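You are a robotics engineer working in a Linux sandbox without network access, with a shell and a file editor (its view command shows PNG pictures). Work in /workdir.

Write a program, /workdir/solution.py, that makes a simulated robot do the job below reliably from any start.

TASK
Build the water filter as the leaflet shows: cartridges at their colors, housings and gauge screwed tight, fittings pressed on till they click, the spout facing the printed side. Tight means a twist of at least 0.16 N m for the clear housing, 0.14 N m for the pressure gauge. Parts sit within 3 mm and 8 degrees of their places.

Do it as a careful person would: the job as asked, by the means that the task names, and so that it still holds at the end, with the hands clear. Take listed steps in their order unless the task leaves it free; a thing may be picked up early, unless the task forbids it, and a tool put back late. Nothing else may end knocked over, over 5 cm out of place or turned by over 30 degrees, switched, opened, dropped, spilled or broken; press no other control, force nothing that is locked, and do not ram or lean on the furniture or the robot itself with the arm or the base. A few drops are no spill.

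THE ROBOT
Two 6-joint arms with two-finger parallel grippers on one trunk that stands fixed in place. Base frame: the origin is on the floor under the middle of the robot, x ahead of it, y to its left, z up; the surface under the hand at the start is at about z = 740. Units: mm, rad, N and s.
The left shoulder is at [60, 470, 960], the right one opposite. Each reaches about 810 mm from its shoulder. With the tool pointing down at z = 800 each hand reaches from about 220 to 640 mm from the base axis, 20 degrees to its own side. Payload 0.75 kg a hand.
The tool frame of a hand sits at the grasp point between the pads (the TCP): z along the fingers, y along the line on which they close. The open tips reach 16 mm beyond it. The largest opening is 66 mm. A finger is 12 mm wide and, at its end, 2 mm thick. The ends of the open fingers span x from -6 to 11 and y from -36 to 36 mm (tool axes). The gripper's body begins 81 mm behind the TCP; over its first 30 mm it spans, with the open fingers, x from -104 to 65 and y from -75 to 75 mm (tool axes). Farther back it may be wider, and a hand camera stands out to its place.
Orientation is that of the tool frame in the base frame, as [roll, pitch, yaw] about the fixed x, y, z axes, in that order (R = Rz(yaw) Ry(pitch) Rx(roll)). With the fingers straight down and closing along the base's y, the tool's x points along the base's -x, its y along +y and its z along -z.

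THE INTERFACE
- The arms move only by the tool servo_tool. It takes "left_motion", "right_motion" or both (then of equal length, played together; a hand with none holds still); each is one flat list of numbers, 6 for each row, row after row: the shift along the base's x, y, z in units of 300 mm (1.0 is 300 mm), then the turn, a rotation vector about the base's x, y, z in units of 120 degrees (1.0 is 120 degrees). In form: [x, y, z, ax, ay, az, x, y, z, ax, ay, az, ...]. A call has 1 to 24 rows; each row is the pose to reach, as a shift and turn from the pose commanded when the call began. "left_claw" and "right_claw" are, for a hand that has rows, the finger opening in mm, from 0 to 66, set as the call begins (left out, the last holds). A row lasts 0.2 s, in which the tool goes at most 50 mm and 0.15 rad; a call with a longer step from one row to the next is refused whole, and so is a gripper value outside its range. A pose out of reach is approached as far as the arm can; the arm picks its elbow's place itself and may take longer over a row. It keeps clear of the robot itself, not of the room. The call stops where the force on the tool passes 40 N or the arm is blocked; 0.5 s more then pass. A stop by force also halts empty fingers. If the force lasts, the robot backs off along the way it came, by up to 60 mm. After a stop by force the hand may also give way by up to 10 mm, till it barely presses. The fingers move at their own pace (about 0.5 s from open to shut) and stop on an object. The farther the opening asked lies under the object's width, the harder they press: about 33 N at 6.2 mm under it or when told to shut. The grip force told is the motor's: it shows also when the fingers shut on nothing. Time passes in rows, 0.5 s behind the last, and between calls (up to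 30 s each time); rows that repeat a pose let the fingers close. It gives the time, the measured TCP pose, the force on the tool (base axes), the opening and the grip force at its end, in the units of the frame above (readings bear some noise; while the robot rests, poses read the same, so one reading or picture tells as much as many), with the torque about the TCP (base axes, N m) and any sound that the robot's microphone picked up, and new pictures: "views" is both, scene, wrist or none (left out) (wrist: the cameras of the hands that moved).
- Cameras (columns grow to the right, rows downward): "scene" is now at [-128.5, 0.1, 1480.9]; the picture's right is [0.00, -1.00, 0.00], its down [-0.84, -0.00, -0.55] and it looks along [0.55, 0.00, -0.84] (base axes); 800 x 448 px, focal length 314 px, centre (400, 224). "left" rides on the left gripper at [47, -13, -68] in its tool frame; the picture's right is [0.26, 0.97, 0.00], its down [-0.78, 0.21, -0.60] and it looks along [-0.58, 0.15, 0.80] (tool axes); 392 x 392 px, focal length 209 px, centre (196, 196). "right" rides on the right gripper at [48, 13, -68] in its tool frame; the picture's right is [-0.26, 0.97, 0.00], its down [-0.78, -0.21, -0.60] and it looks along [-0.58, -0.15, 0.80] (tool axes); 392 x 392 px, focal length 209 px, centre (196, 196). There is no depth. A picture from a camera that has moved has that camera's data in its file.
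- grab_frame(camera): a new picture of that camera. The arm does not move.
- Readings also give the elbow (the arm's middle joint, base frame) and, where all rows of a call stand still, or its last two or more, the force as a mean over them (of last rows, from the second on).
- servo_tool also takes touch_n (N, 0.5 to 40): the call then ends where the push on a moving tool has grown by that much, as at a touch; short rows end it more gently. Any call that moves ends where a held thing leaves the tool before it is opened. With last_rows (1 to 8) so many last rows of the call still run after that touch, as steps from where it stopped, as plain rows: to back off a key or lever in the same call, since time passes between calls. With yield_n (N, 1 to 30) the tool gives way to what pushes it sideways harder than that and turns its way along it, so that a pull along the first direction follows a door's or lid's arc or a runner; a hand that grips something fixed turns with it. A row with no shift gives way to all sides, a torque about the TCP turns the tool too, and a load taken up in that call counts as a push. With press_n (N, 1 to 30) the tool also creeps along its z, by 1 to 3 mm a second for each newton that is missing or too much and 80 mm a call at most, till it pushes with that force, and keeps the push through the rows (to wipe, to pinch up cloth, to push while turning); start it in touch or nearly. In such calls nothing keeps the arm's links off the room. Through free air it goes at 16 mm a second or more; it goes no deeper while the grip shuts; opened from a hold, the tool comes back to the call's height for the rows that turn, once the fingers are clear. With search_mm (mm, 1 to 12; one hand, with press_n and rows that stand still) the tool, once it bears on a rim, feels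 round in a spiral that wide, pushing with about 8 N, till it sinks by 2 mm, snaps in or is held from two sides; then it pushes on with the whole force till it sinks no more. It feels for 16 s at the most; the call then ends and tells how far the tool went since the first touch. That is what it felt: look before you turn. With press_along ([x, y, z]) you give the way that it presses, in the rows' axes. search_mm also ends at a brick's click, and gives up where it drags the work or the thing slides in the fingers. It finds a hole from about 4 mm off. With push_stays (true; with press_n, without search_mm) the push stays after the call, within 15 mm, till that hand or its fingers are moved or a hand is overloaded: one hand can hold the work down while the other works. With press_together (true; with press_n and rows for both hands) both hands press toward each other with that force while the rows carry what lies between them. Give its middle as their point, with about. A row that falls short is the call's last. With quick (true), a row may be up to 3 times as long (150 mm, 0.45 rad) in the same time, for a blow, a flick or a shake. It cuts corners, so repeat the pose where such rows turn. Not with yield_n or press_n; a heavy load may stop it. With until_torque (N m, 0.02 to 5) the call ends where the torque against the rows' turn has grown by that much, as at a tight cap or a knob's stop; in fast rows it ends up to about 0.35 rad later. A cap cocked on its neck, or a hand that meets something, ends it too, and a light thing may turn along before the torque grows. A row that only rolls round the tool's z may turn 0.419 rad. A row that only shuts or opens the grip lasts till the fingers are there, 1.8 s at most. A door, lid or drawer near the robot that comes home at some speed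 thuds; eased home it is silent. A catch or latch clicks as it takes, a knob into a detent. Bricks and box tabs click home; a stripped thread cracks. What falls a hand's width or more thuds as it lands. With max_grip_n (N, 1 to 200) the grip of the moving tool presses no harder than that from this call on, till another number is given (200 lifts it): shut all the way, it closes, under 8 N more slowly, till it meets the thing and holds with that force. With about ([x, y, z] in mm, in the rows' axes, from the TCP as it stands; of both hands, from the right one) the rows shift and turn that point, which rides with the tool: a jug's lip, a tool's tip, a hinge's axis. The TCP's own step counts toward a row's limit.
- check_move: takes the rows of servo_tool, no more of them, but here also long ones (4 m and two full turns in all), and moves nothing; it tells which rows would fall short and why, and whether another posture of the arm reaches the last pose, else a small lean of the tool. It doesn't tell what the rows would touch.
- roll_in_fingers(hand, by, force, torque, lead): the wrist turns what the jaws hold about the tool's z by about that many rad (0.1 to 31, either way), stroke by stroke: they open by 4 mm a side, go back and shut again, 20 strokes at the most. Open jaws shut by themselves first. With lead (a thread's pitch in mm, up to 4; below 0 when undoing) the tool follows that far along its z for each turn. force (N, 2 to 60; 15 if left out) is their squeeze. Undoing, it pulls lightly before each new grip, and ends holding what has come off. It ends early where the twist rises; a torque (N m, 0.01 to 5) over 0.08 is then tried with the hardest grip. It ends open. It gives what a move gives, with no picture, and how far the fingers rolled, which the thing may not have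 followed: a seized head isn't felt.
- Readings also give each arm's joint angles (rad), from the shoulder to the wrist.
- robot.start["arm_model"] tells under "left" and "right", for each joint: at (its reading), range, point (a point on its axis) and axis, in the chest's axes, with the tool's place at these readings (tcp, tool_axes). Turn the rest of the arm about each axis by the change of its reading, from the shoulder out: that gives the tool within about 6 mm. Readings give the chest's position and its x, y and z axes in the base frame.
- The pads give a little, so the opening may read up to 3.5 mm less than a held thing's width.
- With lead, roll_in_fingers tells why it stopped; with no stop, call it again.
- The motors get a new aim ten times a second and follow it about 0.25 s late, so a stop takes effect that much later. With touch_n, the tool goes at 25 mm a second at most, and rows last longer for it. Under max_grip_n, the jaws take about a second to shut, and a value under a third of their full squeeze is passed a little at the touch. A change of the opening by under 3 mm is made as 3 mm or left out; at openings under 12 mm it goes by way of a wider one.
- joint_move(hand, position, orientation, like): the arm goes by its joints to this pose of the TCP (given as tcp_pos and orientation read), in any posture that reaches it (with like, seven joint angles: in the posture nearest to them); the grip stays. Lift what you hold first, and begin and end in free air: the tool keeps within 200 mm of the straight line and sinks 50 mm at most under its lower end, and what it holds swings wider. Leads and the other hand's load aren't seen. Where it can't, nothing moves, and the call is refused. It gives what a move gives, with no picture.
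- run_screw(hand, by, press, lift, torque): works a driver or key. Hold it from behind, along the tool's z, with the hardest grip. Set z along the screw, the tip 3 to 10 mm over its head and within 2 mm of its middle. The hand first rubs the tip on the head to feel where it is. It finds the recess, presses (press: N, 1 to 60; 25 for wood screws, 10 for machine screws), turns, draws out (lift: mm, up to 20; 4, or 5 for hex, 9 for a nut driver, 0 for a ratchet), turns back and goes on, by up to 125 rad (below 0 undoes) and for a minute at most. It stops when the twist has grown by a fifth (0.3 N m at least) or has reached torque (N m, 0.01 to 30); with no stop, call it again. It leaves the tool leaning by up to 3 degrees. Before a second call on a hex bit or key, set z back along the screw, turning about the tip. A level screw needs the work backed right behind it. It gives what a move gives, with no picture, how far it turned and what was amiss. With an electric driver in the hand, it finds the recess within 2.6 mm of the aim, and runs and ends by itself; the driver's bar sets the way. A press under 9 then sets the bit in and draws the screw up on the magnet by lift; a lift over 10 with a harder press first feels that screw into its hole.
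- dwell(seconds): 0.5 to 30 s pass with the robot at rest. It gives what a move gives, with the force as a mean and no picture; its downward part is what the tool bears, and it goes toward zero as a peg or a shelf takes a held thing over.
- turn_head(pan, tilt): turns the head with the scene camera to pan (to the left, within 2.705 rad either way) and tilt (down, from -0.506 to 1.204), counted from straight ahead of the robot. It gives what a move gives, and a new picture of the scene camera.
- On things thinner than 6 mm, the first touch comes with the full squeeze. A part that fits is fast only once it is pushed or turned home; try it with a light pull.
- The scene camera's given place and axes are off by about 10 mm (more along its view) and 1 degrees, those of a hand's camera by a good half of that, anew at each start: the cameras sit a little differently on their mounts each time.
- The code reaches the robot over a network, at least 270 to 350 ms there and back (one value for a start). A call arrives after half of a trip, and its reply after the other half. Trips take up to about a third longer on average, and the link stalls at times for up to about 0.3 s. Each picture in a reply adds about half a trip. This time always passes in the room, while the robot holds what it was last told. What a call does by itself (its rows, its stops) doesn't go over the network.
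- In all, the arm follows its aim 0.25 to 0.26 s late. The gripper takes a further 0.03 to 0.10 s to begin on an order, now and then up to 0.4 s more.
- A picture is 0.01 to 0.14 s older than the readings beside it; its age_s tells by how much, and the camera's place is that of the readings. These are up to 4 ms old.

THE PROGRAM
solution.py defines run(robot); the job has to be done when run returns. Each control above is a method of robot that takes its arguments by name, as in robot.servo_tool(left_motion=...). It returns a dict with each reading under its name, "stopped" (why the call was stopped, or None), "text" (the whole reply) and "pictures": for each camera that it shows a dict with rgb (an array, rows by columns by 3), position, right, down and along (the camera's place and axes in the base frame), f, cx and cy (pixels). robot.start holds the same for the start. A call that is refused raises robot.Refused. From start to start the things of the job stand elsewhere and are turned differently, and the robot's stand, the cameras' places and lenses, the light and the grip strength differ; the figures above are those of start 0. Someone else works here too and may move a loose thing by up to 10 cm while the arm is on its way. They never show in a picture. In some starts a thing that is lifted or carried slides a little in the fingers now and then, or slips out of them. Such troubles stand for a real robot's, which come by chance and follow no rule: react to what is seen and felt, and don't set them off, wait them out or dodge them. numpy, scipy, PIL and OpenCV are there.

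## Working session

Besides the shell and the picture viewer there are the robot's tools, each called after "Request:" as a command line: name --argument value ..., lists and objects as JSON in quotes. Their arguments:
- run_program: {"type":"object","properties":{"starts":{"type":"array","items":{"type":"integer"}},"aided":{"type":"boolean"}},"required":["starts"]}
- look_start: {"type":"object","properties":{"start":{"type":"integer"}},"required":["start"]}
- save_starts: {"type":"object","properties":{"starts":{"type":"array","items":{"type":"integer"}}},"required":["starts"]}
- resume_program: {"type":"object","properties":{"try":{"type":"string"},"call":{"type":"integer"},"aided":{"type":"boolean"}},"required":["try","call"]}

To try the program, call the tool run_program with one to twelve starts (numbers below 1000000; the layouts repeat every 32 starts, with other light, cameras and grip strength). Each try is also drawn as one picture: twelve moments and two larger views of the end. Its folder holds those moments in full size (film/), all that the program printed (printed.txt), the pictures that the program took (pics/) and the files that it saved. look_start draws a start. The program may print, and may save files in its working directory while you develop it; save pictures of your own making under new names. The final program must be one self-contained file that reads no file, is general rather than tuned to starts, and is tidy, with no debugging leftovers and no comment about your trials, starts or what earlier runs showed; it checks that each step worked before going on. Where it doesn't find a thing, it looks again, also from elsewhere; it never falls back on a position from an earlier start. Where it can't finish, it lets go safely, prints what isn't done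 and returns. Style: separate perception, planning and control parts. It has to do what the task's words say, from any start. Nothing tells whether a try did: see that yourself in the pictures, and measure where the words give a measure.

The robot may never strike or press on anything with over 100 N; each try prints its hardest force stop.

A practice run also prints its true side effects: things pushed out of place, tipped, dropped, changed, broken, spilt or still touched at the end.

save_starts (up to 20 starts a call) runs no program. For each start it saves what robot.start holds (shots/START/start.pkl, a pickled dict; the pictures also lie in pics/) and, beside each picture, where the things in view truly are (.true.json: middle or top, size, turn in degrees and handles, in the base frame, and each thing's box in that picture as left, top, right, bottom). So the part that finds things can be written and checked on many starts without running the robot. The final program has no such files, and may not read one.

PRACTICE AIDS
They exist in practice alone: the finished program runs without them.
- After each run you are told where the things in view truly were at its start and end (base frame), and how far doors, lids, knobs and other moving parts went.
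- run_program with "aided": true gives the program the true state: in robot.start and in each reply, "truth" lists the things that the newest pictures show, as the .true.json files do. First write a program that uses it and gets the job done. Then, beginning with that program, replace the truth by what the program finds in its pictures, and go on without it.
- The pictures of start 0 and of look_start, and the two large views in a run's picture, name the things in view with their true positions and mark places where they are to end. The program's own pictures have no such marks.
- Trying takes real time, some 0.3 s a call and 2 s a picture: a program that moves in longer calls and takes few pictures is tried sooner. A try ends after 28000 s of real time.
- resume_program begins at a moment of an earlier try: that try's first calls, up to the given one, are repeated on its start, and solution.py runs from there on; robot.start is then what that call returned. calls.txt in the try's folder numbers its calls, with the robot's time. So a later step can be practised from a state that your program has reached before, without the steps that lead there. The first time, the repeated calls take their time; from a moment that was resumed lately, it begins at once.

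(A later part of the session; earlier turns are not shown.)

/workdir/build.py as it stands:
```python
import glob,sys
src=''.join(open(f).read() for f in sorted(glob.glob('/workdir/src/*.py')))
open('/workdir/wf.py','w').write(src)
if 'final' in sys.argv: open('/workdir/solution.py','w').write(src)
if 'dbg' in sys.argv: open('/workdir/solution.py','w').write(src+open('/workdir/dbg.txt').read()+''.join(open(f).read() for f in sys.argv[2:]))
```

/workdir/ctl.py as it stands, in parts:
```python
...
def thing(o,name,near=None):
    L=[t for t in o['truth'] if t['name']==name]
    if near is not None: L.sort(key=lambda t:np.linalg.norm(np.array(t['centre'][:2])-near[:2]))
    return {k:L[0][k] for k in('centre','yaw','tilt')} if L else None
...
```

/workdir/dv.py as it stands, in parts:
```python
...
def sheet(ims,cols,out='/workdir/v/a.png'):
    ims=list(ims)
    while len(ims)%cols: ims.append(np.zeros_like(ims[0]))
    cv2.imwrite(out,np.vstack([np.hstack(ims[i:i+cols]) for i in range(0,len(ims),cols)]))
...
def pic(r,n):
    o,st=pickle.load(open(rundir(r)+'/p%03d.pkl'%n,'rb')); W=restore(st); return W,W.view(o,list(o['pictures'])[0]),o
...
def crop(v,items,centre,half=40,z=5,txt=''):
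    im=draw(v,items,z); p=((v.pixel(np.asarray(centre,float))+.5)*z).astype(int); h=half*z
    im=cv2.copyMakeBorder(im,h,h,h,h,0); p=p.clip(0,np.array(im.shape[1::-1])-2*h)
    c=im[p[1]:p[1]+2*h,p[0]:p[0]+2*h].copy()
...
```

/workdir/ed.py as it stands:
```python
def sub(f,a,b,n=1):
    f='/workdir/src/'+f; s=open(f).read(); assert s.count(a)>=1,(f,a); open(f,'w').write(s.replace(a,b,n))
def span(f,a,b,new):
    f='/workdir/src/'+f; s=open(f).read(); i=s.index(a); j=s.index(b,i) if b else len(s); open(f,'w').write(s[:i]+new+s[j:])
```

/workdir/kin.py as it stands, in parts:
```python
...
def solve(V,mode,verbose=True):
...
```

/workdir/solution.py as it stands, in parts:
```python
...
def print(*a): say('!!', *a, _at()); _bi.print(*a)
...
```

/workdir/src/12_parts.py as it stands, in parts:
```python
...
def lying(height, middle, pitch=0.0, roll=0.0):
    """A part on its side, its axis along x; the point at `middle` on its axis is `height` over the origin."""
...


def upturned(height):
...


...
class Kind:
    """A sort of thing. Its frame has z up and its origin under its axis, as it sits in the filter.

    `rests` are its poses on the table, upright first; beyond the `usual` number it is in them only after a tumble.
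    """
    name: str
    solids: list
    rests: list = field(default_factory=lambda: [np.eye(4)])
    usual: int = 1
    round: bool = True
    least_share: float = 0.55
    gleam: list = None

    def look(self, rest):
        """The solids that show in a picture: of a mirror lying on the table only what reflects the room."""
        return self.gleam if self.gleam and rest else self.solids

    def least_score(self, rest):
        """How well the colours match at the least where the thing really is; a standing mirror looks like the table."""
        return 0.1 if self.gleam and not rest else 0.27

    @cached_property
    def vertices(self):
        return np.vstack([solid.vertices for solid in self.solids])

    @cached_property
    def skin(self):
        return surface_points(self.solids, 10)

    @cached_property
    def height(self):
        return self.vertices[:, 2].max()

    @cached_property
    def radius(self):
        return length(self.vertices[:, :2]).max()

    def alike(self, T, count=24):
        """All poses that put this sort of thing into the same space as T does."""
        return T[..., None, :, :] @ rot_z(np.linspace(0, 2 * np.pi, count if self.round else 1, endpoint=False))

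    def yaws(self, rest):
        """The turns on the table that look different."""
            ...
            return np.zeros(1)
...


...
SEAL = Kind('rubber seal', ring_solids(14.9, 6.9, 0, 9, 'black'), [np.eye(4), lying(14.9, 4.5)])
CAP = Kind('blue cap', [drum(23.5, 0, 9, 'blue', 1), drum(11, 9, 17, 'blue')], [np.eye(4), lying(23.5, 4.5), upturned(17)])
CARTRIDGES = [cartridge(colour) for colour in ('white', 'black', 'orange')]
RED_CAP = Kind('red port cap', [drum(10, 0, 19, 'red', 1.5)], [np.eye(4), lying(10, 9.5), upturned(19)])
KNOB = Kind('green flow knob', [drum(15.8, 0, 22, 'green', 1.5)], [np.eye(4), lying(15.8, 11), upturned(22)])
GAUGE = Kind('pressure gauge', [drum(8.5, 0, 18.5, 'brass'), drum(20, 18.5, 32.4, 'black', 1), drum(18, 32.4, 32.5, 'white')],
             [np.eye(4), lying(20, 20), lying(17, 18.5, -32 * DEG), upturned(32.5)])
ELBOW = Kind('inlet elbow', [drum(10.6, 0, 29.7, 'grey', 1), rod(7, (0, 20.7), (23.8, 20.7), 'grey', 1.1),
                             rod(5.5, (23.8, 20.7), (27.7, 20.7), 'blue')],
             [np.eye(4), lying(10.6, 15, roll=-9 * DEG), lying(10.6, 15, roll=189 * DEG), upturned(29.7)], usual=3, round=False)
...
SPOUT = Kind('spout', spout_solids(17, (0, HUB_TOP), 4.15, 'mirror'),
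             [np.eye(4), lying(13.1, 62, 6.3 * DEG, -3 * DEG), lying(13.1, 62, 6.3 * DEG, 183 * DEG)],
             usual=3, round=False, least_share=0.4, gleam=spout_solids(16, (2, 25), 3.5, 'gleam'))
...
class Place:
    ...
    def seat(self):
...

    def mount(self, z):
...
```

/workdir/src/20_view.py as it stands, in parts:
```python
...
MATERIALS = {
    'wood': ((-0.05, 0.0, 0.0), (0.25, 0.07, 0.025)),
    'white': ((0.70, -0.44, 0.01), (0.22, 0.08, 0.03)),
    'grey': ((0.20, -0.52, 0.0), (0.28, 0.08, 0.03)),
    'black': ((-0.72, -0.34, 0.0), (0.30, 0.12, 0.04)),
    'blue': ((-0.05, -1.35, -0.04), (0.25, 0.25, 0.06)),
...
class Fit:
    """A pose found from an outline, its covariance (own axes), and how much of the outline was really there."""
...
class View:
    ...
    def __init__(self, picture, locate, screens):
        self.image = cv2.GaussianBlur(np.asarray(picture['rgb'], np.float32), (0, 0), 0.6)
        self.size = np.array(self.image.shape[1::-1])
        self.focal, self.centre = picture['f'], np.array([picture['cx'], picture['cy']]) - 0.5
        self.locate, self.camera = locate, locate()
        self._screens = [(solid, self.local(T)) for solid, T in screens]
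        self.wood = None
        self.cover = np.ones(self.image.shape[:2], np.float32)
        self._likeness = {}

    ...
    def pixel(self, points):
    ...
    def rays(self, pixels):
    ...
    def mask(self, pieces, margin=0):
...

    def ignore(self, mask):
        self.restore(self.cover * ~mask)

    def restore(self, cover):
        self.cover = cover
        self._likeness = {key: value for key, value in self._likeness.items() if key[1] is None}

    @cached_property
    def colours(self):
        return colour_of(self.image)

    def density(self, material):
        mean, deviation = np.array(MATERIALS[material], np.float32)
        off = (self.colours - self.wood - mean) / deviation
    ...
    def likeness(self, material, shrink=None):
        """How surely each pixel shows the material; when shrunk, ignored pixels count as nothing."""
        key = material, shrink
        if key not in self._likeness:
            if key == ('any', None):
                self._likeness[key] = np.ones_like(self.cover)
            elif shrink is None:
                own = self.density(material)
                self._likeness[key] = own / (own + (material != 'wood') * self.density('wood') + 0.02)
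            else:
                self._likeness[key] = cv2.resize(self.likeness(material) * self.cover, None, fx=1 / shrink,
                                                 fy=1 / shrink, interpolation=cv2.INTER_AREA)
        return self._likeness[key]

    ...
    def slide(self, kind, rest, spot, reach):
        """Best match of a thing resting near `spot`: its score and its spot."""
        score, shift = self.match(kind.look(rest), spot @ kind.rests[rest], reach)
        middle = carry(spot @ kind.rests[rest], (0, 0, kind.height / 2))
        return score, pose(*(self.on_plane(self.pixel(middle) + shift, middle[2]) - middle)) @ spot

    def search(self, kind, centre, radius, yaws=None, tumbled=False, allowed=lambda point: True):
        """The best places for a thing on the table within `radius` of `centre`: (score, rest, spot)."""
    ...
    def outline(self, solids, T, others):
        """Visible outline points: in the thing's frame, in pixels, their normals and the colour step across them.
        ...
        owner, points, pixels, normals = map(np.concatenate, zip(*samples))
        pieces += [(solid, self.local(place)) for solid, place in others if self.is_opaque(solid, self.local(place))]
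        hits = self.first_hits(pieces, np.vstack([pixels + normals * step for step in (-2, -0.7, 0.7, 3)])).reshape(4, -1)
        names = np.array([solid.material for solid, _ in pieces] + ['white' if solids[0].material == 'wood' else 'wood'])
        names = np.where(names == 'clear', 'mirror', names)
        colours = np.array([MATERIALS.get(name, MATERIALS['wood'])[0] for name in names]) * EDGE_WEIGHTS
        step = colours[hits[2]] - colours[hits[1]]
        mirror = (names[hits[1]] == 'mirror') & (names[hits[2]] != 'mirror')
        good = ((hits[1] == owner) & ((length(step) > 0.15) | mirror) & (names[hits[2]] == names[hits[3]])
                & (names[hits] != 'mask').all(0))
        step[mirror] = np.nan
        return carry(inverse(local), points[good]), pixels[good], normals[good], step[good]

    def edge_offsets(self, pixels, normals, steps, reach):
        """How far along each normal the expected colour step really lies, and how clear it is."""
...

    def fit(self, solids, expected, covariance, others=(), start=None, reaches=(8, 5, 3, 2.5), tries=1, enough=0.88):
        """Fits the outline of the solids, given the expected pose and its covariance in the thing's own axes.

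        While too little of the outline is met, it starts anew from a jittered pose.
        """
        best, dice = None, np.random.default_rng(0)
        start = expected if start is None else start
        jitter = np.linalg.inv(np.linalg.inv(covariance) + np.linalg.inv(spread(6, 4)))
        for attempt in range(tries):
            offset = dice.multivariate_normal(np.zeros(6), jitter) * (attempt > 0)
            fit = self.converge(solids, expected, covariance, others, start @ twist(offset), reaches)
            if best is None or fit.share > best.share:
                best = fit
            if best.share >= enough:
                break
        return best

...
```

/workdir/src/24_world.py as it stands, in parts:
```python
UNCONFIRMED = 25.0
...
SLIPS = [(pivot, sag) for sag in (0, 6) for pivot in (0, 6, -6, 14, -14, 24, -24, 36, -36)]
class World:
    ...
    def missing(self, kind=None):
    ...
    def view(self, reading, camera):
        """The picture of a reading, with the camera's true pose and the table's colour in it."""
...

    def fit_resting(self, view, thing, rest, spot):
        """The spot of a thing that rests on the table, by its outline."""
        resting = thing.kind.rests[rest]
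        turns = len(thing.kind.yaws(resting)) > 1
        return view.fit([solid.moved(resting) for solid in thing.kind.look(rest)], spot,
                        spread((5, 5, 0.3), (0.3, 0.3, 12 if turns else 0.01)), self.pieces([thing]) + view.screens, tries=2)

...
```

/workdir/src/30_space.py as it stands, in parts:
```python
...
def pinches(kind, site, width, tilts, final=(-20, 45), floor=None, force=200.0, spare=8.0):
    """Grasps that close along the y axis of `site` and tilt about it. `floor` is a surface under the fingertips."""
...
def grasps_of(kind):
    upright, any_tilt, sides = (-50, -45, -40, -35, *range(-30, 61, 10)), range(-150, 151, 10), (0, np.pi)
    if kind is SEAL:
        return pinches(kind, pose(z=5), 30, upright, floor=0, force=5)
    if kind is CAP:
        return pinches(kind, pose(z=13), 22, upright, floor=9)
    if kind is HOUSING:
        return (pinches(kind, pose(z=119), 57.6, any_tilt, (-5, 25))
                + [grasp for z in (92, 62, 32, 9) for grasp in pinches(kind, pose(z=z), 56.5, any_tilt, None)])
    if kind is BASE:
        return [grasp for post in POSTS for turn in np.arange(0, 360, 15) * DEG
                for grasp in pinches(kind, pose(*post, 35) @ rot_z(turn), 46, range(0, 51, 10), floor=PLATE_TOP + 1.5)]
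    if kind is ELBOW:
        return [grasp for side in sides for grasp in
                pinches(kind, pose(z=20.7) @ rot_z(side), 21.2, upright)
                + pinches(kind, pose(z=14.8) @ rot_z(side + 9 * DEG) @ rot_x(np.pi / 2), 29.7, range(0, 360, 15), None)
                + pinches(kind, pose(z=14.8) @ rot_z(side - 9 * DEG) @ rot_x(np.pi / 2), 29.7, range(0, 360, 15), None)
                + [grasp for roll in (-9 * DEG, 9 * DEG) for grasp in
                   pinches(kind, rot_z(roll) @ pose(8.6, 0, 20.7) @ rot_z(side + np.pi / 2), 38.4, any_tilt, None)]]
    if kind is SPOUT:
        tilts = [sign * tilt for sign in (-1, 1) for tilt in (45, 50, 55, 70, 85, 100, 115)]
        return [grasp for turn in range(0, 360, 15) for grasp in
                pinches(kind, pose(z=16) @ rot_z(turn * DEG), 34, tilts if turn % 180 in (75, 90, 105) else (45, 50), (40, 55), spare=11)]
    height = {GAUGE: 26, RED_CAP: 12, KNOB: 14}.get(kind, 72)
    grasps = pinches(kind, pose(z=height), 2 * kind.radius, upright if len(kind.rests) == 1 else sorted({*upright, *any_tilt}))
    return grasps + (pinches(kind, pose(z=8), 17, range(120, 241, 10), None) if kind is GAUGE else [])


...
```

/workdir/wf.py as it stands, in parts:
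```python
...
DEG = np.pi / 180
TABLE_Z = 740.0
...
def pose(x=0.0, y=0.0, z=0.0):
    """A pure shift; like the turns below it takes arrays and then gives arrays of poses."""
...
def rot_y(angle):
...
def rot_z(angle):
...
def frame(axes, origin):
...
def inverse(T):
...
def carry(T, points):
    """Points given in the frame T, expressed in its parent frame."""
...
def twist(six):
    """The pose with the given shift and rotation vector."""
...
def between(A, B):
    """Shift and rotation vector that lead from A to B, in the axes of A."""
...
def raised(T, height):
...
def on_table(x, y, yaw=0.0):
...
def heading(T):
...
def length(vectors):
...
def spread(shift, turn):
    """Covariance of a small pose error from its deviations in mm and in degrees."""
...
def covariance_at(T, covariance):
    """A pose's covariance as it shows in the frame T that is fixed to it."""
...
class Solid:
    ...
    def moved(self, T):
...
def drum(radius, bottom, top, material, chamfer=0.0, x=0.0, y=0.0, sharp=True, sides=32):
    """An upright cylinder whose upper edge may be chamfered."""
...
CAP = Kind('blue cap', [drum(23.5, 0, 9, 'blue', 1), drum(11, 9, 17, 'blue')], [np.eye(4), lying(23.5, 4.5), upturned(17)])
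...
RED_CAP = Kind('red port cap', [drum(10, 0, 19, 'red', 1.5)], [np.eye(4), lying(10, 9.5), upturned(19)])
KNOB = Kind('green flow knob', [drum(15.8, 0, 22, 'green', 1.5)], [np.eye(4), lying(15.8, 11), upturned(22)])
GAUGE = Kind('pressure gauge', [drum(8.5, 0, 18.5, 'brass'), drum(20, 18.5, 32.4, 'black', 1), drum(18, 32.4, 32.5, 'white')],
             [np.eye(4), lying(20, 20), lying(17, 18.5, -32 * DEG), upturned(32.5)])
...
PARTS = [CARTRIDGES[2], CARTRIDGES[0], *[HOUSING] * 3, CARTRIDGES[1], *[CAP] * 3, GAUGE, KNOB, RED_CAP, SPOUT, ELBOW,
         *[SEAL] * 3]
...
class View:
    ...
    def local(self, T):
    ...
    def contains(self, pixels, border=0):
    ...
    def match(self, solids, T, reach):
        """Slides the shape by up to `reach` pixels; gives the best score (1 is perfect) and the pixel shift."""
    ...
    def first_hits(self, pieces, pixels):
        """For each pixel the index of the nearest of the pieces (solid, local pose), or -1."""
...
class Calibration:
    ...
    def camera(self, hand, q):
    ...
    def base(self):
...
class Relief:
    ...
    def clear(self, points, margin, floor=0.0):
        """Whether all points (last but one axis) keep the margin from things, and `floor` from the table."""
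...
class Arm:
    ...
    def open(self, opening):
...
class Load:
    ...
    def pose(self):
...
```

View /workdir/v/a.png

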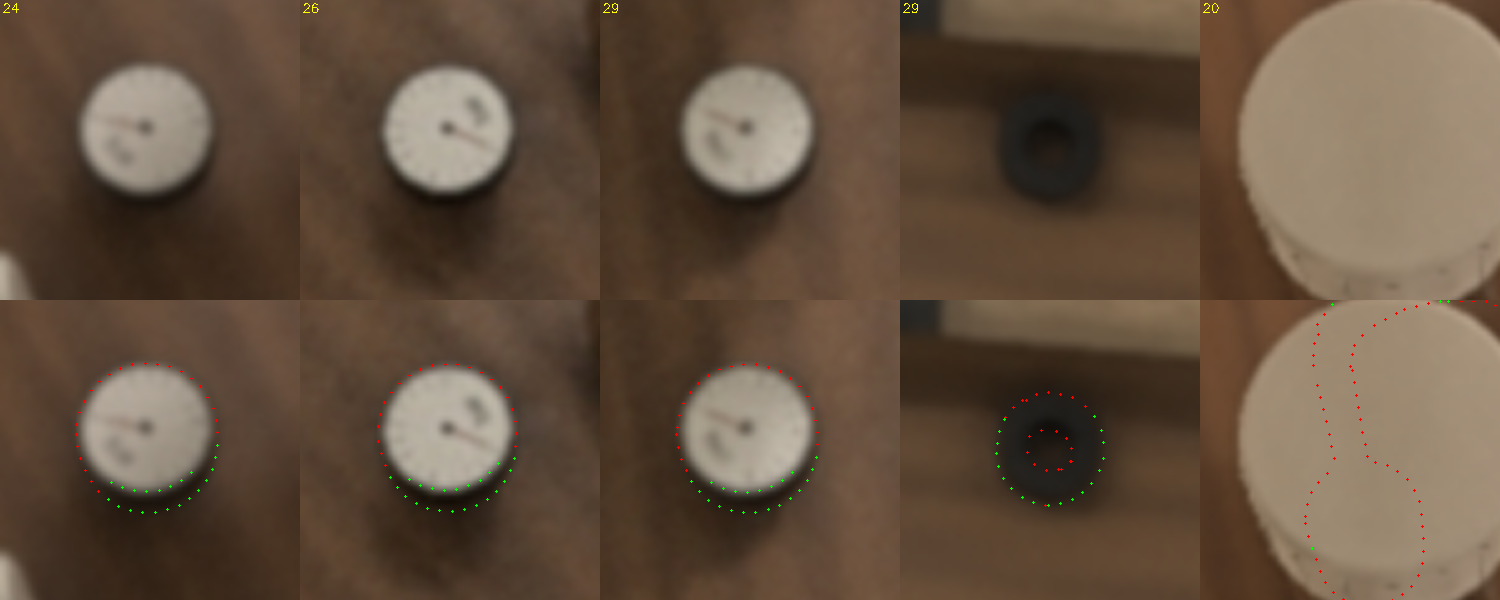

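```bash
cd /workdir && cat > t50.py <<'E'
from dv import *
import re
def drops():
    out=[]
    for f in sorted(glob.glob('runs/037_start*/t.txt')):
        for l in open(f):
            m=re.match(r'DROP (.*?) (\d+) p(\d+)-(\d+) from \[(.*?)\] to (.*) gap (\S+) found',l)
            if m: out.append((f.split('/')[1],PARTS[int(m[2])],int(m[2]),int(m[3]),int(m[4]),np.array(m[5].split(),float),eval(m[6])))
    return out
if __name__=='__main__':
    ims=[]
    for r,K,i,a,b,at,t in drops():
        if t and K in (CAP,RED_CAP,KNOB,GAUGE) and (t[1]>20 or (K is CAP and r[-2:] in('23','26'))):
            for n in range(a+1,b+1):
                W,v,o=pic(r,n); ims.append(crop(v,[],t[0],32,3,'%s %d t%d d%.0f'%(r[9:],n,t[1],length(v.camera[:3,3]-t[0]))))
    sheet(ims,8)
E
python3 t50.py
```

```text
(no output)
```

View /workdir/v/a.png

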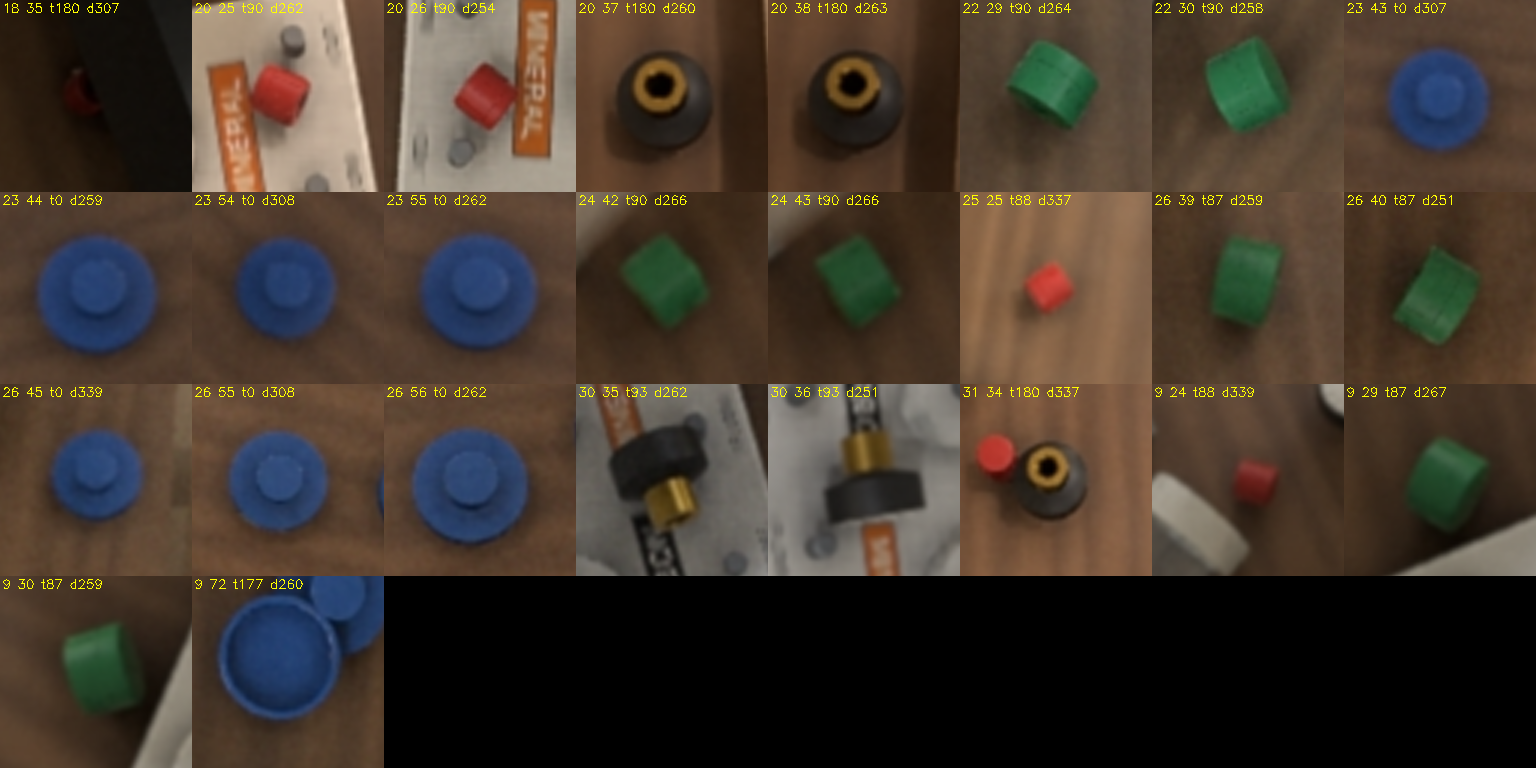

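```bash
cd /workdir && python3 - <<'E'
from ed import *
sub('12_parts.py',"""GAUGE = Kind('pressure gauge', [drum(8.5, 0, 18.5, 'brass'), drum(20, 18.5, 32.4, 'black', 1), drum(18, 32.4, 32.5, 'white')],
""","""GAUGE = Kind('pressure gauge', [drum(9.7, 0, 18.5, 'brass'), drum(20, 18.5, 32.4, 'black', 1), drum(18, 32.4, 32.5, 'white'),
                                drum(4.8, -0.05, 0, 'black')],
""")
sub('30_space.py',"pinches(kind, pose(z=8), 17, range","pinches(kind, pose(z=8), 19.4, range")
sub('20_view.py',"""        good = ((hits[1] == owner) & ((length(step) > 0.15) | mirror) & (names[hits[2]] == names[hits[3]])
                & (names[hits] != 'mask').all(0))""","""        good = ((hits[1] == owner) & ((length(step) > 0.15) | mirror) & (names[hits[::2]] == names[hits[1::2]]).all(0)
                & (names[hits] != 'mask').all(0))""")
E
cat > t51.py <<'E'
from dv import *
import re
def ring(v,T,r,z):
    a=np.linspace(0,2*np.pi,24,endpoint=False); p=v.pixel(carry(T,np.c_[r*np.cos(a),r*np.sin(a),0*a+z])).astype(np.float32)
    return np.mean(cv2.remap(v.colours[...,0].copy(),p[None,:,0],p[None,:,1],cv2.INTER_LINEAR))
R={CAP:[],RED_CAP:[],KNOB:[]}
for f in sorted(glob.glob('runs/03[57]_start*/t.txt')):
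    r=f.split('/')[1]
    for l in open(f):
        m=re.match(r'    refine p(\d+) (blue cap|red port cap|green flow knob) r\S+ ok share (\S+) n\d+ \[(.*?)\] rest (\d) .*tilt (\d+)/',l)
        if not m: continue
        K=[k for k in R if k.name==m[2]][0]
        if len(R[K])>150 and int(m[6])<20 or 20<int(m[6])<160: continue
        W,v,o=pic(r,int(m[1])); xy=np.array(m[4].split(),float); T=on_table(*xy); d=length(v.camera[:3,3]-T[:3,3])
        if d>380: continue
        if K is CAP: R[K].append((d,int(m[6]),ring(v,T,18.5,11)-ring(v,T,12.3,11),ring(v,T,18.5,11)-ring(v,T,5,17),r,m[1]))
        else: R[K].append((d,int(m[6]),ring(v,T,2.5,K.height)-ring(v,T,7,K.height),0,r,m[1]))
for K,L in R.items():
    A=np.array([x[:4] for x in L]); u=A[A[:,1]<20]
    print(K.name,len(u),np.percentile(u[:,2],[0,2,10,50,90,100]),np.percentile(u[:,3],[0,2,10,50,90,100]),[x for x in L if x[1]>160], sorted([x for x in L if x[1]<20],key=lambda x:x[2])[:3])
E
timeout 560 python3 t51.py
```

```text
blue cap 151 [-0.48 -0.13 -0.01  0.12  0.17  0.24] [-0.86 -0.23 -0.13 -0.07 -0.02  0.12] [] [(np.float64(154.2976006043653), 0, np.float32(-0.4836185), np.float32(-0.8592675), '035_start7', '74'), (np.float64(223.26172075484206), 0, np.float32(-0.40300846), np.float32(-0.5690484), '037_start19', '52'), (np.float64(155.8798152483029), 0, np.float32(-0.3665092), np.float32(-0.6374719), '037_start25', '40')]
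red port cap 76 [-0.19 -0.15 -0.03 -0.01  0.02  0.04] [0. 0. 0. 0. 0. 0.] [] [(np.float64(296.8316847499029), 0, np.float32(-0.19162679), 0, '035_start19', '13'), (np.float64(294.7966545565131), 0, np.float32(-0.16424179), 0, '037_start19', '13'), (np.float64(353.1036448851459), 0, np.float32(-0.12761402), 0, '037_start30', '13')]
green flow knob 74 [-0.76 -0.24 -0.08 -0.    0.01  0.42] [0. 0. 0. 0. 0. 0.] [] [(np.float64(356.702965403303), 0, np.float32(-0.75671977), 0, '037_start19', '13'), (np.float64(359.0963392824326), 0, np.float32(-0.36000183), 0, '035_start19', '13'), (np.float64(148.7354388429095), 0, np.float32(-0.0965395), 0, '037_start30', '28')]
```

```bash
cd /workdir && python3 - <<'E'
from ed import *
sub('12_parts.py','''only after a tumble.
    """''','''only after a tumble.
    `hollow` tells ends apart that have one outline: two radii, and how much darker the first is at least at the open end.
    """''')
sub('12_parts.py',"    gleam: list = None\n","    gleam: list = None\n    hollow: tuple = None\n")
sub('12_parts.py',"""CAP = Kind('blue cap', [drum(23.5, 0, 9, 'blue', 1), drum(11, 9, 17, 'blue')], [np.eye(4), lying(23.5, 4.5), upturned(17)])""",
"""CAP = Kind('blue cap', [drum(23.5, 0, 9, 'blue', 1), drum(11, 9, 17, 'blue')], [np.eye(4), lying(23.5, 4.5), upturned(17)],
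           hollow=(18.5, 12.3, 0.03))""")
sub('12_parts.py',"lying(10, 9.5), upturned(19)])","lying(10, 9.5), upturned(19)], hollow=(2.5, 7, 0.2))")
sub('12_parts.py',"lying(15.8, 11), upturned(22)])","lying(15.8, 11), upturned(22)],\n            hollow=(2.5, 8, 0.2))")
sub('24_world.py','''    def fit_resting(self''','''    def right_end(self, view, thing, T):
        """1 if the end that faces the camera looks as it should with the part at T, -1 if like the other one, else 0."""
        kind, sight = thing.kind, carry(inverse(T), view.camera[:3, 3])
        if not (self.tumbled and kind.hollow) or abs(sight[2]) < 0.4 * length(sight):
            return 0
        angles, z = np.linspace(0, 2 * np.pi, 16, endpoint=False), kind.solids[0].vertices[:, 2].max() * (sight[2] > 0)
        pixels = view.pixel(carry(T, [(r * np.cos(a), r * np.sin(a), z) for r in kind.hollow[:2] for a in angles]))
        pieces = [(solid, view.local(place)) for solid, place in [(kind.solids[0], T)] + self.pieces([thing]) + view.screens]
        seen = (view.contains(pixels) & (view.first_hits(pieces, pixels) == 0)).reshape(2, -1).all(0)
        if seen.sum() < 6:
            return 0
        first, second = view.colours[tuple(np.rint(pixels).clip(0, view.size - 1).astype(int).T[::-1])][:, 0].reshape(2, -1)
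        return 1 if (np.mean((second - first)[seen]) > kind.hollow[2]) == (sight[2] < 0) else -1

    def fit_resting(self''')
E
cat > t51.py <<'E'
from dv import *
import re,wf
R={CAP:[],RED_CAP:[],KNOB:[]}; last=[0]; mean=np.mean
def spy(x,*a,**k):
    r=mean(x,*a,**k); last[0]=r; return r
def val(W,v,t,T):
    np.mean=spy; last[0]=np.nan; e=W.right_end(v,t,T); np.mean=mean; return e,round(float(last[0]),2)
for f in sorted(glob.glob('runs/03[57]_start*/t.txt'))[::-1]:
    r=f.split('/')[1]
    for l in open(f):
        m=re.match(r'    refine p(\d+) (blue cap|red port cap|green flow knob) r\S+ ok share (\S+) n\d+ \[(.*?)\] rest (\d) .*tilt (\d+)/',l)
        if not m: continue
        K=[k for k in R if k.name==m[2]][0]
        if len(R[K])>120 and int(m[6])<20 or 20<int(m[6])<160: continue
        W,v,o=pic(r,int(m[1])); xy=np.array(m[4].split(),float); T=on_table(*xy); d=length(v.camera[:3,3]-T[:3,3]); W.tumbled=True
        t=min([t for t in W.parts if t.kind is K],key=lambda t:1e3 if t.pose is None else length(t.pose[:2,3]-xy)+2000*(length(t.pose[:2,3]-xy)>30))
        if d>380: continue
        out=[val(W,v,t,W.fit_resting(v,t,k,T).pose@K.rests[k]) for k in (0,2)]
        R[K].append((int(d),int(m[6]),out,r,m[1]))
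for K,L in R.items():
    u=[x for x in L if x[1]<20]
    print(K.name,len(u),[np.nanpercentile([x[2][k][1] for x in u],[0,2,10,50,90,98,100]) for k in (0,1)],'undecided',sum(x[2][0][0]==0 for x in u))
    print('  wrong',[x for x in u if x[2][0][0]<0 or x[2][1][0]>0]); print('  upturned',[x for x in L if x[1]>160])
W,v,o=pic('037_start9',72); W.tumbled=True; t=W.missing(CAP)[0]; print([val(W,v,t,W.fit_resting(v,t,k,on_table(638,145)).pose@CAP.rests[k]) for k in (0,2)])
E
timeout 560 python3 t51.py
```

```text
blue cap 121 [array([-0.21, -0.18, -0.15, -0.1 , -0.04,  0.02,  0.08]), array([-0.28, -0.26, -0.23, -0.12, -0.04,  0.03,  0.06])] undecided 3
  wrong [(296, 0, [(1, 0.02), (1, 0.04)], '037_start9', '50'), (131, 0, [(1, -0.13), (1, 0.04)], '037_start9', '70'), (282, 0, [(-1, 0.08), (1, 0.06)], '037_start29', '13')]
  upturned []
red port cap 76 [array([-0.04, -0.03, -0.01,  0.01,  0.02,  0.06,  0.08]), array([-0.03, -0.03, -0.02,  0.  ,  0.02,  0.07,  0.09])] undecided 7
  wrong []
  upturned []
green flow knob 74 [array([-0.03, -0.02, -0.02,  0.  ,  0.06,  0.1 ,  0.1 ]), array([-0.03, -0.03, -0.02, -0.  ,  0.05,  0.11,  0.11])] undecided 6
  wrong []
  upturned []
[(-1, 0.23), (1, 0.23)]
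```

```bash
cd /workdir && python3 - <<'E'
from ed import *
sub('12_parts.py',"hollow=(18.5, 12.3, 0.03)","hollow=(18.5, 12.3, 0.12)")
sub('12_parts.py',"hollow=(2.5, 7, 0.2)","hollow=(2.5, 7, 0.22)")
sub('12_parts.py',"hollow=(2.5, 8, 0.2)","hollow=(2.5, 8, 0.22)")
sub('12_parts.py','''    def alike(self, T''','''    @cached_property
    def middle(self):
        return np.array([0, 0, self.height / 2])

    def flipped(self, T):
        """The pose T turned end over end."""
        return T @ upturned(self.height)

    def alike(self, T''')
sub('20_view.py',"middle = carry(spot @ kind.rests[rest], (0, 0, kind.height / 2))","middle = carry(spot @ kind.rests[rest], kind.middle)")
span('20_view.py',"    def fit(self, solids, expected",None,'''    def evidence(self, solids, T, others, reach):
        """For each outline point: how it shifts across the outline with the pose, where the edge is, and how clear."""
        points, pixels, normals, steps = self.outline(solids, T, others)
        if len(points) < 6:
            return np.zeros((0, 6)), np.zeros(0), np.zeros(0)
        local = self.local(T)
        seen = carry(local, points)
        pull = (self.focal / seen[:, 2:] * np.c_[normals, -(normals * seen[:, :2]).sum(1) / seen[:, 2]]) @ local[:3, :3]
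        return np.c_[pull, np.cross(points, pull)], *self.edge_offsets(pixels, normals, steps, reach)

    def fit(self, solids, expected, covariance, others=(), **options):
        return fit_outline([(self, others)], solids, expected, covariance, **options)


def fit_outline(sights, solids, expected, covariance, start=None, reaches=(8, 5, 3, 2.5), tries=1, enough=0.88):
    """Fits the outline of solids, given their expected pose and its covariance in their own axes.

    `sights` are views, each with the other pieces that may show in it. While too little of the outline is met, the fit
    starts anew from a jittered pose.
    """
    best, dice = None, np.random.default_rng(0)
    start = expected if start is None else start
    jitter = np.linalg.inv(np.linalg.inv(covariance) + np.linalg.inv(spread(6, 4)))
    for attempt in range(tries):
        offset = dice.multivariate_normal(np.zeros(6), jitter) * (attempt > 0)
        fit = converge(sights, solids, expected, covariance, start @ twist(offset), reaches)
        if best is None or fit.share > best.share:
            best = fit
        if best.share >= enough:
            break
    return best


def converge(sights, solids, expected, covariance, T, reaches):
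    prior = np.linalg.inv(covariance)
    for reach in reaches:
        J, offsets, clarity = map(np.concatenate, zip(*(view.evidence(solids, T, others, reach) for view, others in sights)))
        if not len(J):
            return Fit(expected, covariance, 0.0, 0)
        error, move = between(expected, T), np.zeros(6)
        for scale in np.geomspace(reach, max(reach / 5, 0.6), 6):
            weights = clarity / (1 + ((offsets - J @ move) / scale) ** 2) ** 2 / max(scale, 1) ** 2
            information = J.T @ (J * weights[:, None]) + prior
            move = np.linalg.solve(information, J.T @ (weights * offsets) - prior @ error)
        T = T @ twist(move)
    good = (np.abs(offsets - J @ move) < 1) & (clarity > 0.2)
    return Fit(T, np.linalg.inv(information), good.mean(), int(good.sum()))


def match_in_space(views, solids, T, middle, reach):
    """Slides a shape by up to `reach` mm in each view; gives its score and its pose where the lines of sight meet."""
    centre, across, scores = carry(T, middle), [], []
    origins = np.array([view.camera[:3, 3] for view in views])
    for view, origin in zip(views, origins):
        score, shift = view.match(solids, T, view.focal * reach / length(centre - origin))
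        ray = view.camera[:3, :3] @ view.rays(view.pixel(centre) + shift)
        across.append(np.eye(3) - np.outer(ray, ray) / (ray @ ray))
        scores.append(score)
    across = np.array(across)
    step = np.linalg.solve(across.sum(0) + 0.002 * np.eye(3), np.einsum('vij,vj->i', across, origins - centre))
    miss = length(np.einsum('vij,vj->vi', across, origins - centre - step)).mean()
    return np.mean(scores) - miss / 40, pose(*step) @ T
''')
sub('20_view.py','''        self.cover = np.ones(self.image.shape[:2], np.float32)
''','''        self.cover, self.known = np.ones(self.image.shape[:2], np.float32), {}
''')
span('20_view.py',"    def ignore(self, mask):","    @cached_property\n    def colours",'''    def ignore(self, mask):
        self.restore(self.cover * ~mask, self.known)

    def discount(self, pieces):
        """Where these pieces show, their own materials are no news."""
        self.restore(self.cover, {material: self.mask([piece for piece in pieces if piece[0].material == material], 2)
                                  for material in MATERIALS})

    def restore(self, cover, known=None):
        self.cover, self.known = cover, known or {}
        self._likeness = {key: value for key, value in self._likeness.items() if key[1] is None}

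''')
sub('20_view.py','''                self._likeness[key] = cv2.resize(self.likeness(material) * self.cover, None, fx=1 / shrink,
                                                 fy=1 / shrink, interpolation=cv2.INTER_AREA)''','''                news = np.where(self.known.get(material, False), 0, self.likeness(material) * self.cover)
                self._likeness[key] = cv2.resize(news, None, fx=1 / shrink, fy=1 / shrink, interpolation=cv2.INTER_AREA)''')
span('24_world.py',"    def fit_resting(self",None,'''    def fit(self, views, thing, solids, expected, covariance, **options):
        others = self.pieces([thing])
        return fit_outline([(view, others + view.screens) for view in views], solids, expected, covariance, **options)

    def fit_resting(self, view, thing, rest, spot):
        """The spot of a thing that rests on the table, by its outline."""
        resting = thing.kind.rests[rest]
        turns = len(thing.kind.yaws(resting)) > 1
        return self.fit([view], thing, [solid.moved(resting) for solid in thing.kind.look(rest)], spot,
                        spread((5, 5, 0.3), (0.3, 0.3, 12 if turns else 0.01)), tries=2)

    def refine(self, view, thing, radius):
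        """Finds the thing near where it is believed to be and measures it; the poorer its colours, the plainer its outline."""
        if thing.rest is None:
            return self.measure(view, thing, spread(1.5, 3))
        kind, cover = thing.kind, view.cover.copy()
        view.ignore(view.mask([(solid, T) for solid, T in self.pieces([thing])
                               if length(carry(T, solid.vertices.mean(0))[:2] - thing.spot[:2, 3]) > 10], 1))
        score, spot = view.slide(kind, thing.rest, thing.spot, 4)
        found = [(score, thing.rest, spot)]
        if radius >= UNCONFIRMED:
            found = view.search(kind, thing.spot[:2, 3], radius, tumbled=self.tumbled)[:6]
        found = [item for item in found if item[0] > max(kind.least_score(item[1]), found[0][0] - 0.12)]
        view.restore(cover)
        fits = [(score, rest, self.fit_resting(view, thing, rest, spot))
                for score, rest, spot in found + [(score, thing.rest, thing.spot)]]
        fits = [(score + fit.share - 0.05 * (rest != thing.rest), rest, fit.pose) for score, rest, fit in fits if fit.points >= 12
                and fit.share >= kind.least_share + np.clip(kind.least_score(rest) - score, -0.12, 0.12)]
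        if not fits:
            return False
        _, rest, spot = max(fits, key=lambda item: item[0])
        if self.right_end(view, thing, spot @ kind.rests[rest]) < 0:
            rest, spot = (2, 1, 0)[rest], spot @ rot_z(np.pi)
            spot = self.fit_resting(view, thing, rest, spot).pose
        thing.pose, thing.rest = on_table(*spot[:2, 3], heading(spot)) @ kind.rests[rest], rest
        thing.doubt = length(view.camera[:3, 3] - spot[:3, 3]) / 150
        return True

    def askew(self, views, thing, point, seeds=()):
        """The best fit of a part that lies anyhow near a point or near one of the seed poses."""
        kind, dice = thing.kind, np.random.default_rng(0)
        solids, centred = kind.look(not seeds), pose(*-kind.middle)
        for view in views:
            view.discount(self.pieces([thing]))
        turns = [rot_z(yaw) @ rest for rest in kind.rests for yaw in kind.yaws(rest)[::1 + (kind.height > 50)]]
        turns = [frame(turn[:3, :3], point) for turn in turns] + [pose(*point) @ twist(np.r_[0, 0, 0, turn])
                                                                  for turn in dice.normal(0, 1.3, (40, 3))]
        guesses = [match_in_space(views, solids, turn @ centred, kind.middle, 70) for turn in turns]
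        for blur in (18, 12, 7):
            guesses = sorted(guesses, key=lambda item: -item[0])[:8]
            guesses += [match_in_space(views, solids, T @ pose(*kind.middle) @ twist(np.r_[0, 0, 0, turn]) @ centred, kind.middle, 12)
                        for _, T in guesses for turn in dice.normal(0, blur * DEG, (5, 3))]
        for view in views:
            view.restore(view.cover)
        doubt = covariance_at(centred, spread(4, (12, 12, 0.01 if kind.round else 12)))
        fits = [self.fit(views, thing, solids, T, doubt)
                for T in [T for _, T in sorted(guesses, key=lambda item: -item[0])[:10]] + list(seeds)]
        fits = [fit for fit in fits if carry(fit.pose, kind.vertices)[:, 2].min() > TABLE_Z - 3]
        return max(fits, key=lambda fit: fit.share * min(1, fit.points / 40), default=Fit(None, None, 0.0, 0))

    def identify(self, views, thing, point, seeds=()):
        """Finds a tumbled part near a point: resting on the table if that explains all views, or else askew."""
        kind, resting = thing.kind, 0.0
        if thing.pose is not None and self.refine(views[0], thing, UNCONFIRMED):
            resting = self.fit(views, thing, kind.look(thing.rest), thing.pose, spread(0.7, 0.7)).share
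        if resting < kind.least_share + 0.25:
            fit = self.askew(views, thing, point, seeds)
            if fit.points >= 30 and fit.share > max(resting, kind.least_share) + 0.1:
                wrong = sum(self.right_end(view, thing, fit.pose) for view in views) < 0
                thing.pose, thing.rest, thing.doubt = kind.flipped(fit.pose) if wrong else fit.pose, None, 3.0
                return True
        return resting >= kind.least_share - 0.1

    def measure(self, view, thing, covariance):
        """Measures a part on the base by its outline; False if it is not about where expected."""
        fit = self.fit([view], thing, thing.kind.solids, thing.pose, covariance, tries=4)
        if fit.share < thing.kind.least_share or fit.points < 12:
            return False
        thing.pose = fit.pose
        if thing.mount is not None:
            thing.mount = inverse(self.base.pose) @ fit.pose
        return True

    def sits(self, view, place):
        """Whether the view shows the part on its seat."""
        thing = place.part
        thing.pose, thing.mount = self.base.pose @ place.seat, place.seat
        if not self.measure(view, thing, spread((0.6, 0.6, 2), (2, 2, 0.01 if thing.kind.round else 5))):
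            return False
        error = between(place.seat, thing.mount)
        return (length(error[:2]) < 2.5 and abs(error[2]) < (5 if place.fixing and not place.fixed else 2.5)
                and length(error[3:]) < 7 * DEG)

    def caught(self, views, place):
        """Looks for a part that hangs too high or askew on its place, or lies beside it."""
        seeds = [self.base.pose @ place.mount(z) @ twist(np.r_[0, 0, 0, tilt, 0] * DEG)
                 for z in np.arange(place.entry + 2, place.lodge, -8) for tilt in ((0, 0), (14, 0), (-14, 0), (0, 14), (0, -14))]
        return self.identify(views, place.part, carry(self.base.pose @ place.seat, place.kind.middle), seeds)

    def measure_held(self, view, thing, pads):
        """The pose of a part in the fingers; that it slid or pivoted is believed only if that fits clearly better."""
        held, solids = inverse(pads) @ thing.pose, thing.kind.solids
        best = self.fit([view], thing, solids, thing.pose, covariance_at(held, spread((0.8, 0.3, 0.8), (0.5, 0.7, 1))))
        to_beat, points = best.share + 0.1, 0.9 * best.points
        for pivot, sag in SLIPS:
            if to_beat > 0.97:
                break
            fit = self.fit([view], thing, solids, raised(pads, -sag) @ rot_y(pivot * DEG) @ held,
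                           covariance_at(held, spread((2, 0.3, 2.5), (0.7, 4, 2))), reaches=(12, 8, 5, 3, 2.5))
            if fit.share > to_beat and fit.points > points:
                best, to_beat, points = fit, fit.share + 0.02, 0.9 * fit.points
        return best if best.share >= thing.kind.least_share and best.points >= 12 else None
''')
E
cat > t52.py <<'E'
from t50 import *
ims=[]
sel=sys.argv[1]
for r,K,i,a,b,at,t in drops():
    if not t: continue
    on=abs(t[0][2]-740-{0:K.height/2,1:min(K.radius,K.height/2 if K is SPOUT else 99)}[int(20<t[1]<160)])>3 and K not in (ELBOW,SPOUT) or 3<t[1]%90<80 and K is not SPOUT
    if b-a<2 or (sel=='on')!=bool(on): continue
    W,v,o=pic(r,a+1); W,_,o2=pic(r,b); W.tumbled=True; V=[W.view(x,list(x['pictures'])[0]) for x in (o,o2)]
    th=W.parts[i]; p=np.array(t[0])+(15,-20,0); p[2]=740+(35 if on else 15); th.pose,th.rest=on_table(*p[:2]),0
    t0=time.time(); fs=[]; ask=W.askew
    W.askew=lambda *x: fs.append(ask(*x)) or fs[-1]
    ok=W.identify(V,th,p); c=carry(th.pose,K.middle)
    ang=np.arccos(np.dot(*[(x.camera[:3,3]-c)/length(x.camera[:3,3]-c) for x in V]))/DEG
    print(r[9:],K.name,t,'ok',ok,'rest',th.rest,(c-t[0]).round(0),'tilt %.0f'%(np.arccos(th.pose[2,2])/DEG),'ang %.0f'%ang,['%.2f %d'%(f.share,f.points) for f in fs],'%.0fs'%(time.time()-t0),flush=True)
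    if on: ims+=[crop(x,[(K.solids,th.pose,W.pieces([th])+x.screens)],t[0],48,2,r[9:]) for x in V]
if ims: sheet(ims,8)
E
timeout 570 python3 t52.py on
```

```text
18 rubber seal ([466.0, 130.0, 770.0], 0, 137.0) ok True rest None [ 4. -4.  0.] tilt 153 ang 21 ['0.88 66'] 1s
20 red port cap ([420.0, -51.0, 776.0], 90, -124.0) ok True rest None [ 3. -1.  0.] tilt 89 ang 33 ['0.98 47'] 1s
20 rubber seal ([392.0, 119.0, 770.0], 0, -70.0) ok True rest None [ 4.  1. -1.] tilt 151 ang 17 ['0.96 74'] 1s
20 blue cap ([394.0, 150.0, 779.0], 12, -124.0) ok True rest None [4. 0. 3.] tilt 12 ang 8 ['0.96 80'] 1s
22 rubber seal ([408.0, 84.0, 770.0], 0, -16.0) ok True rest None [ 3. -5. -3.] tilt 21 ang 21 ['0.93 69'] 1s
22 blue cap ([495.0, 139.0, 774.0], 0, 80.0) ok True rest None [ 3. -5. -3.] tilt 2 ang 26 ['0.95 80'] 1s
29 rubber seal ([460.0, 156.0, 770.0], 0, -17.0) ok True rest None [ 4.  3. -4.] tilt 34 ang 7 ['0.84 48'] 1s
30 pressure gauge ([516.0, -82.0, 786.0], 93, 9.0) ok True rest None [ 3.  0. -2.] tilt 89 ang 37 ['0.79 87'] 1s
9 blue cap ([463.0, 46.0, 774.0], 0, 75.0) ok True rest None [-3.  4. -9.] tilt 1 ang 16 ['1.00 95'] 1s
9 white cartridge ([542.0, 302.0, 768.0], 90, -100.0) ok True rest None [-4.  4.  1.] tilt 89 ang 28 ['0.99 157'] 1s
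```

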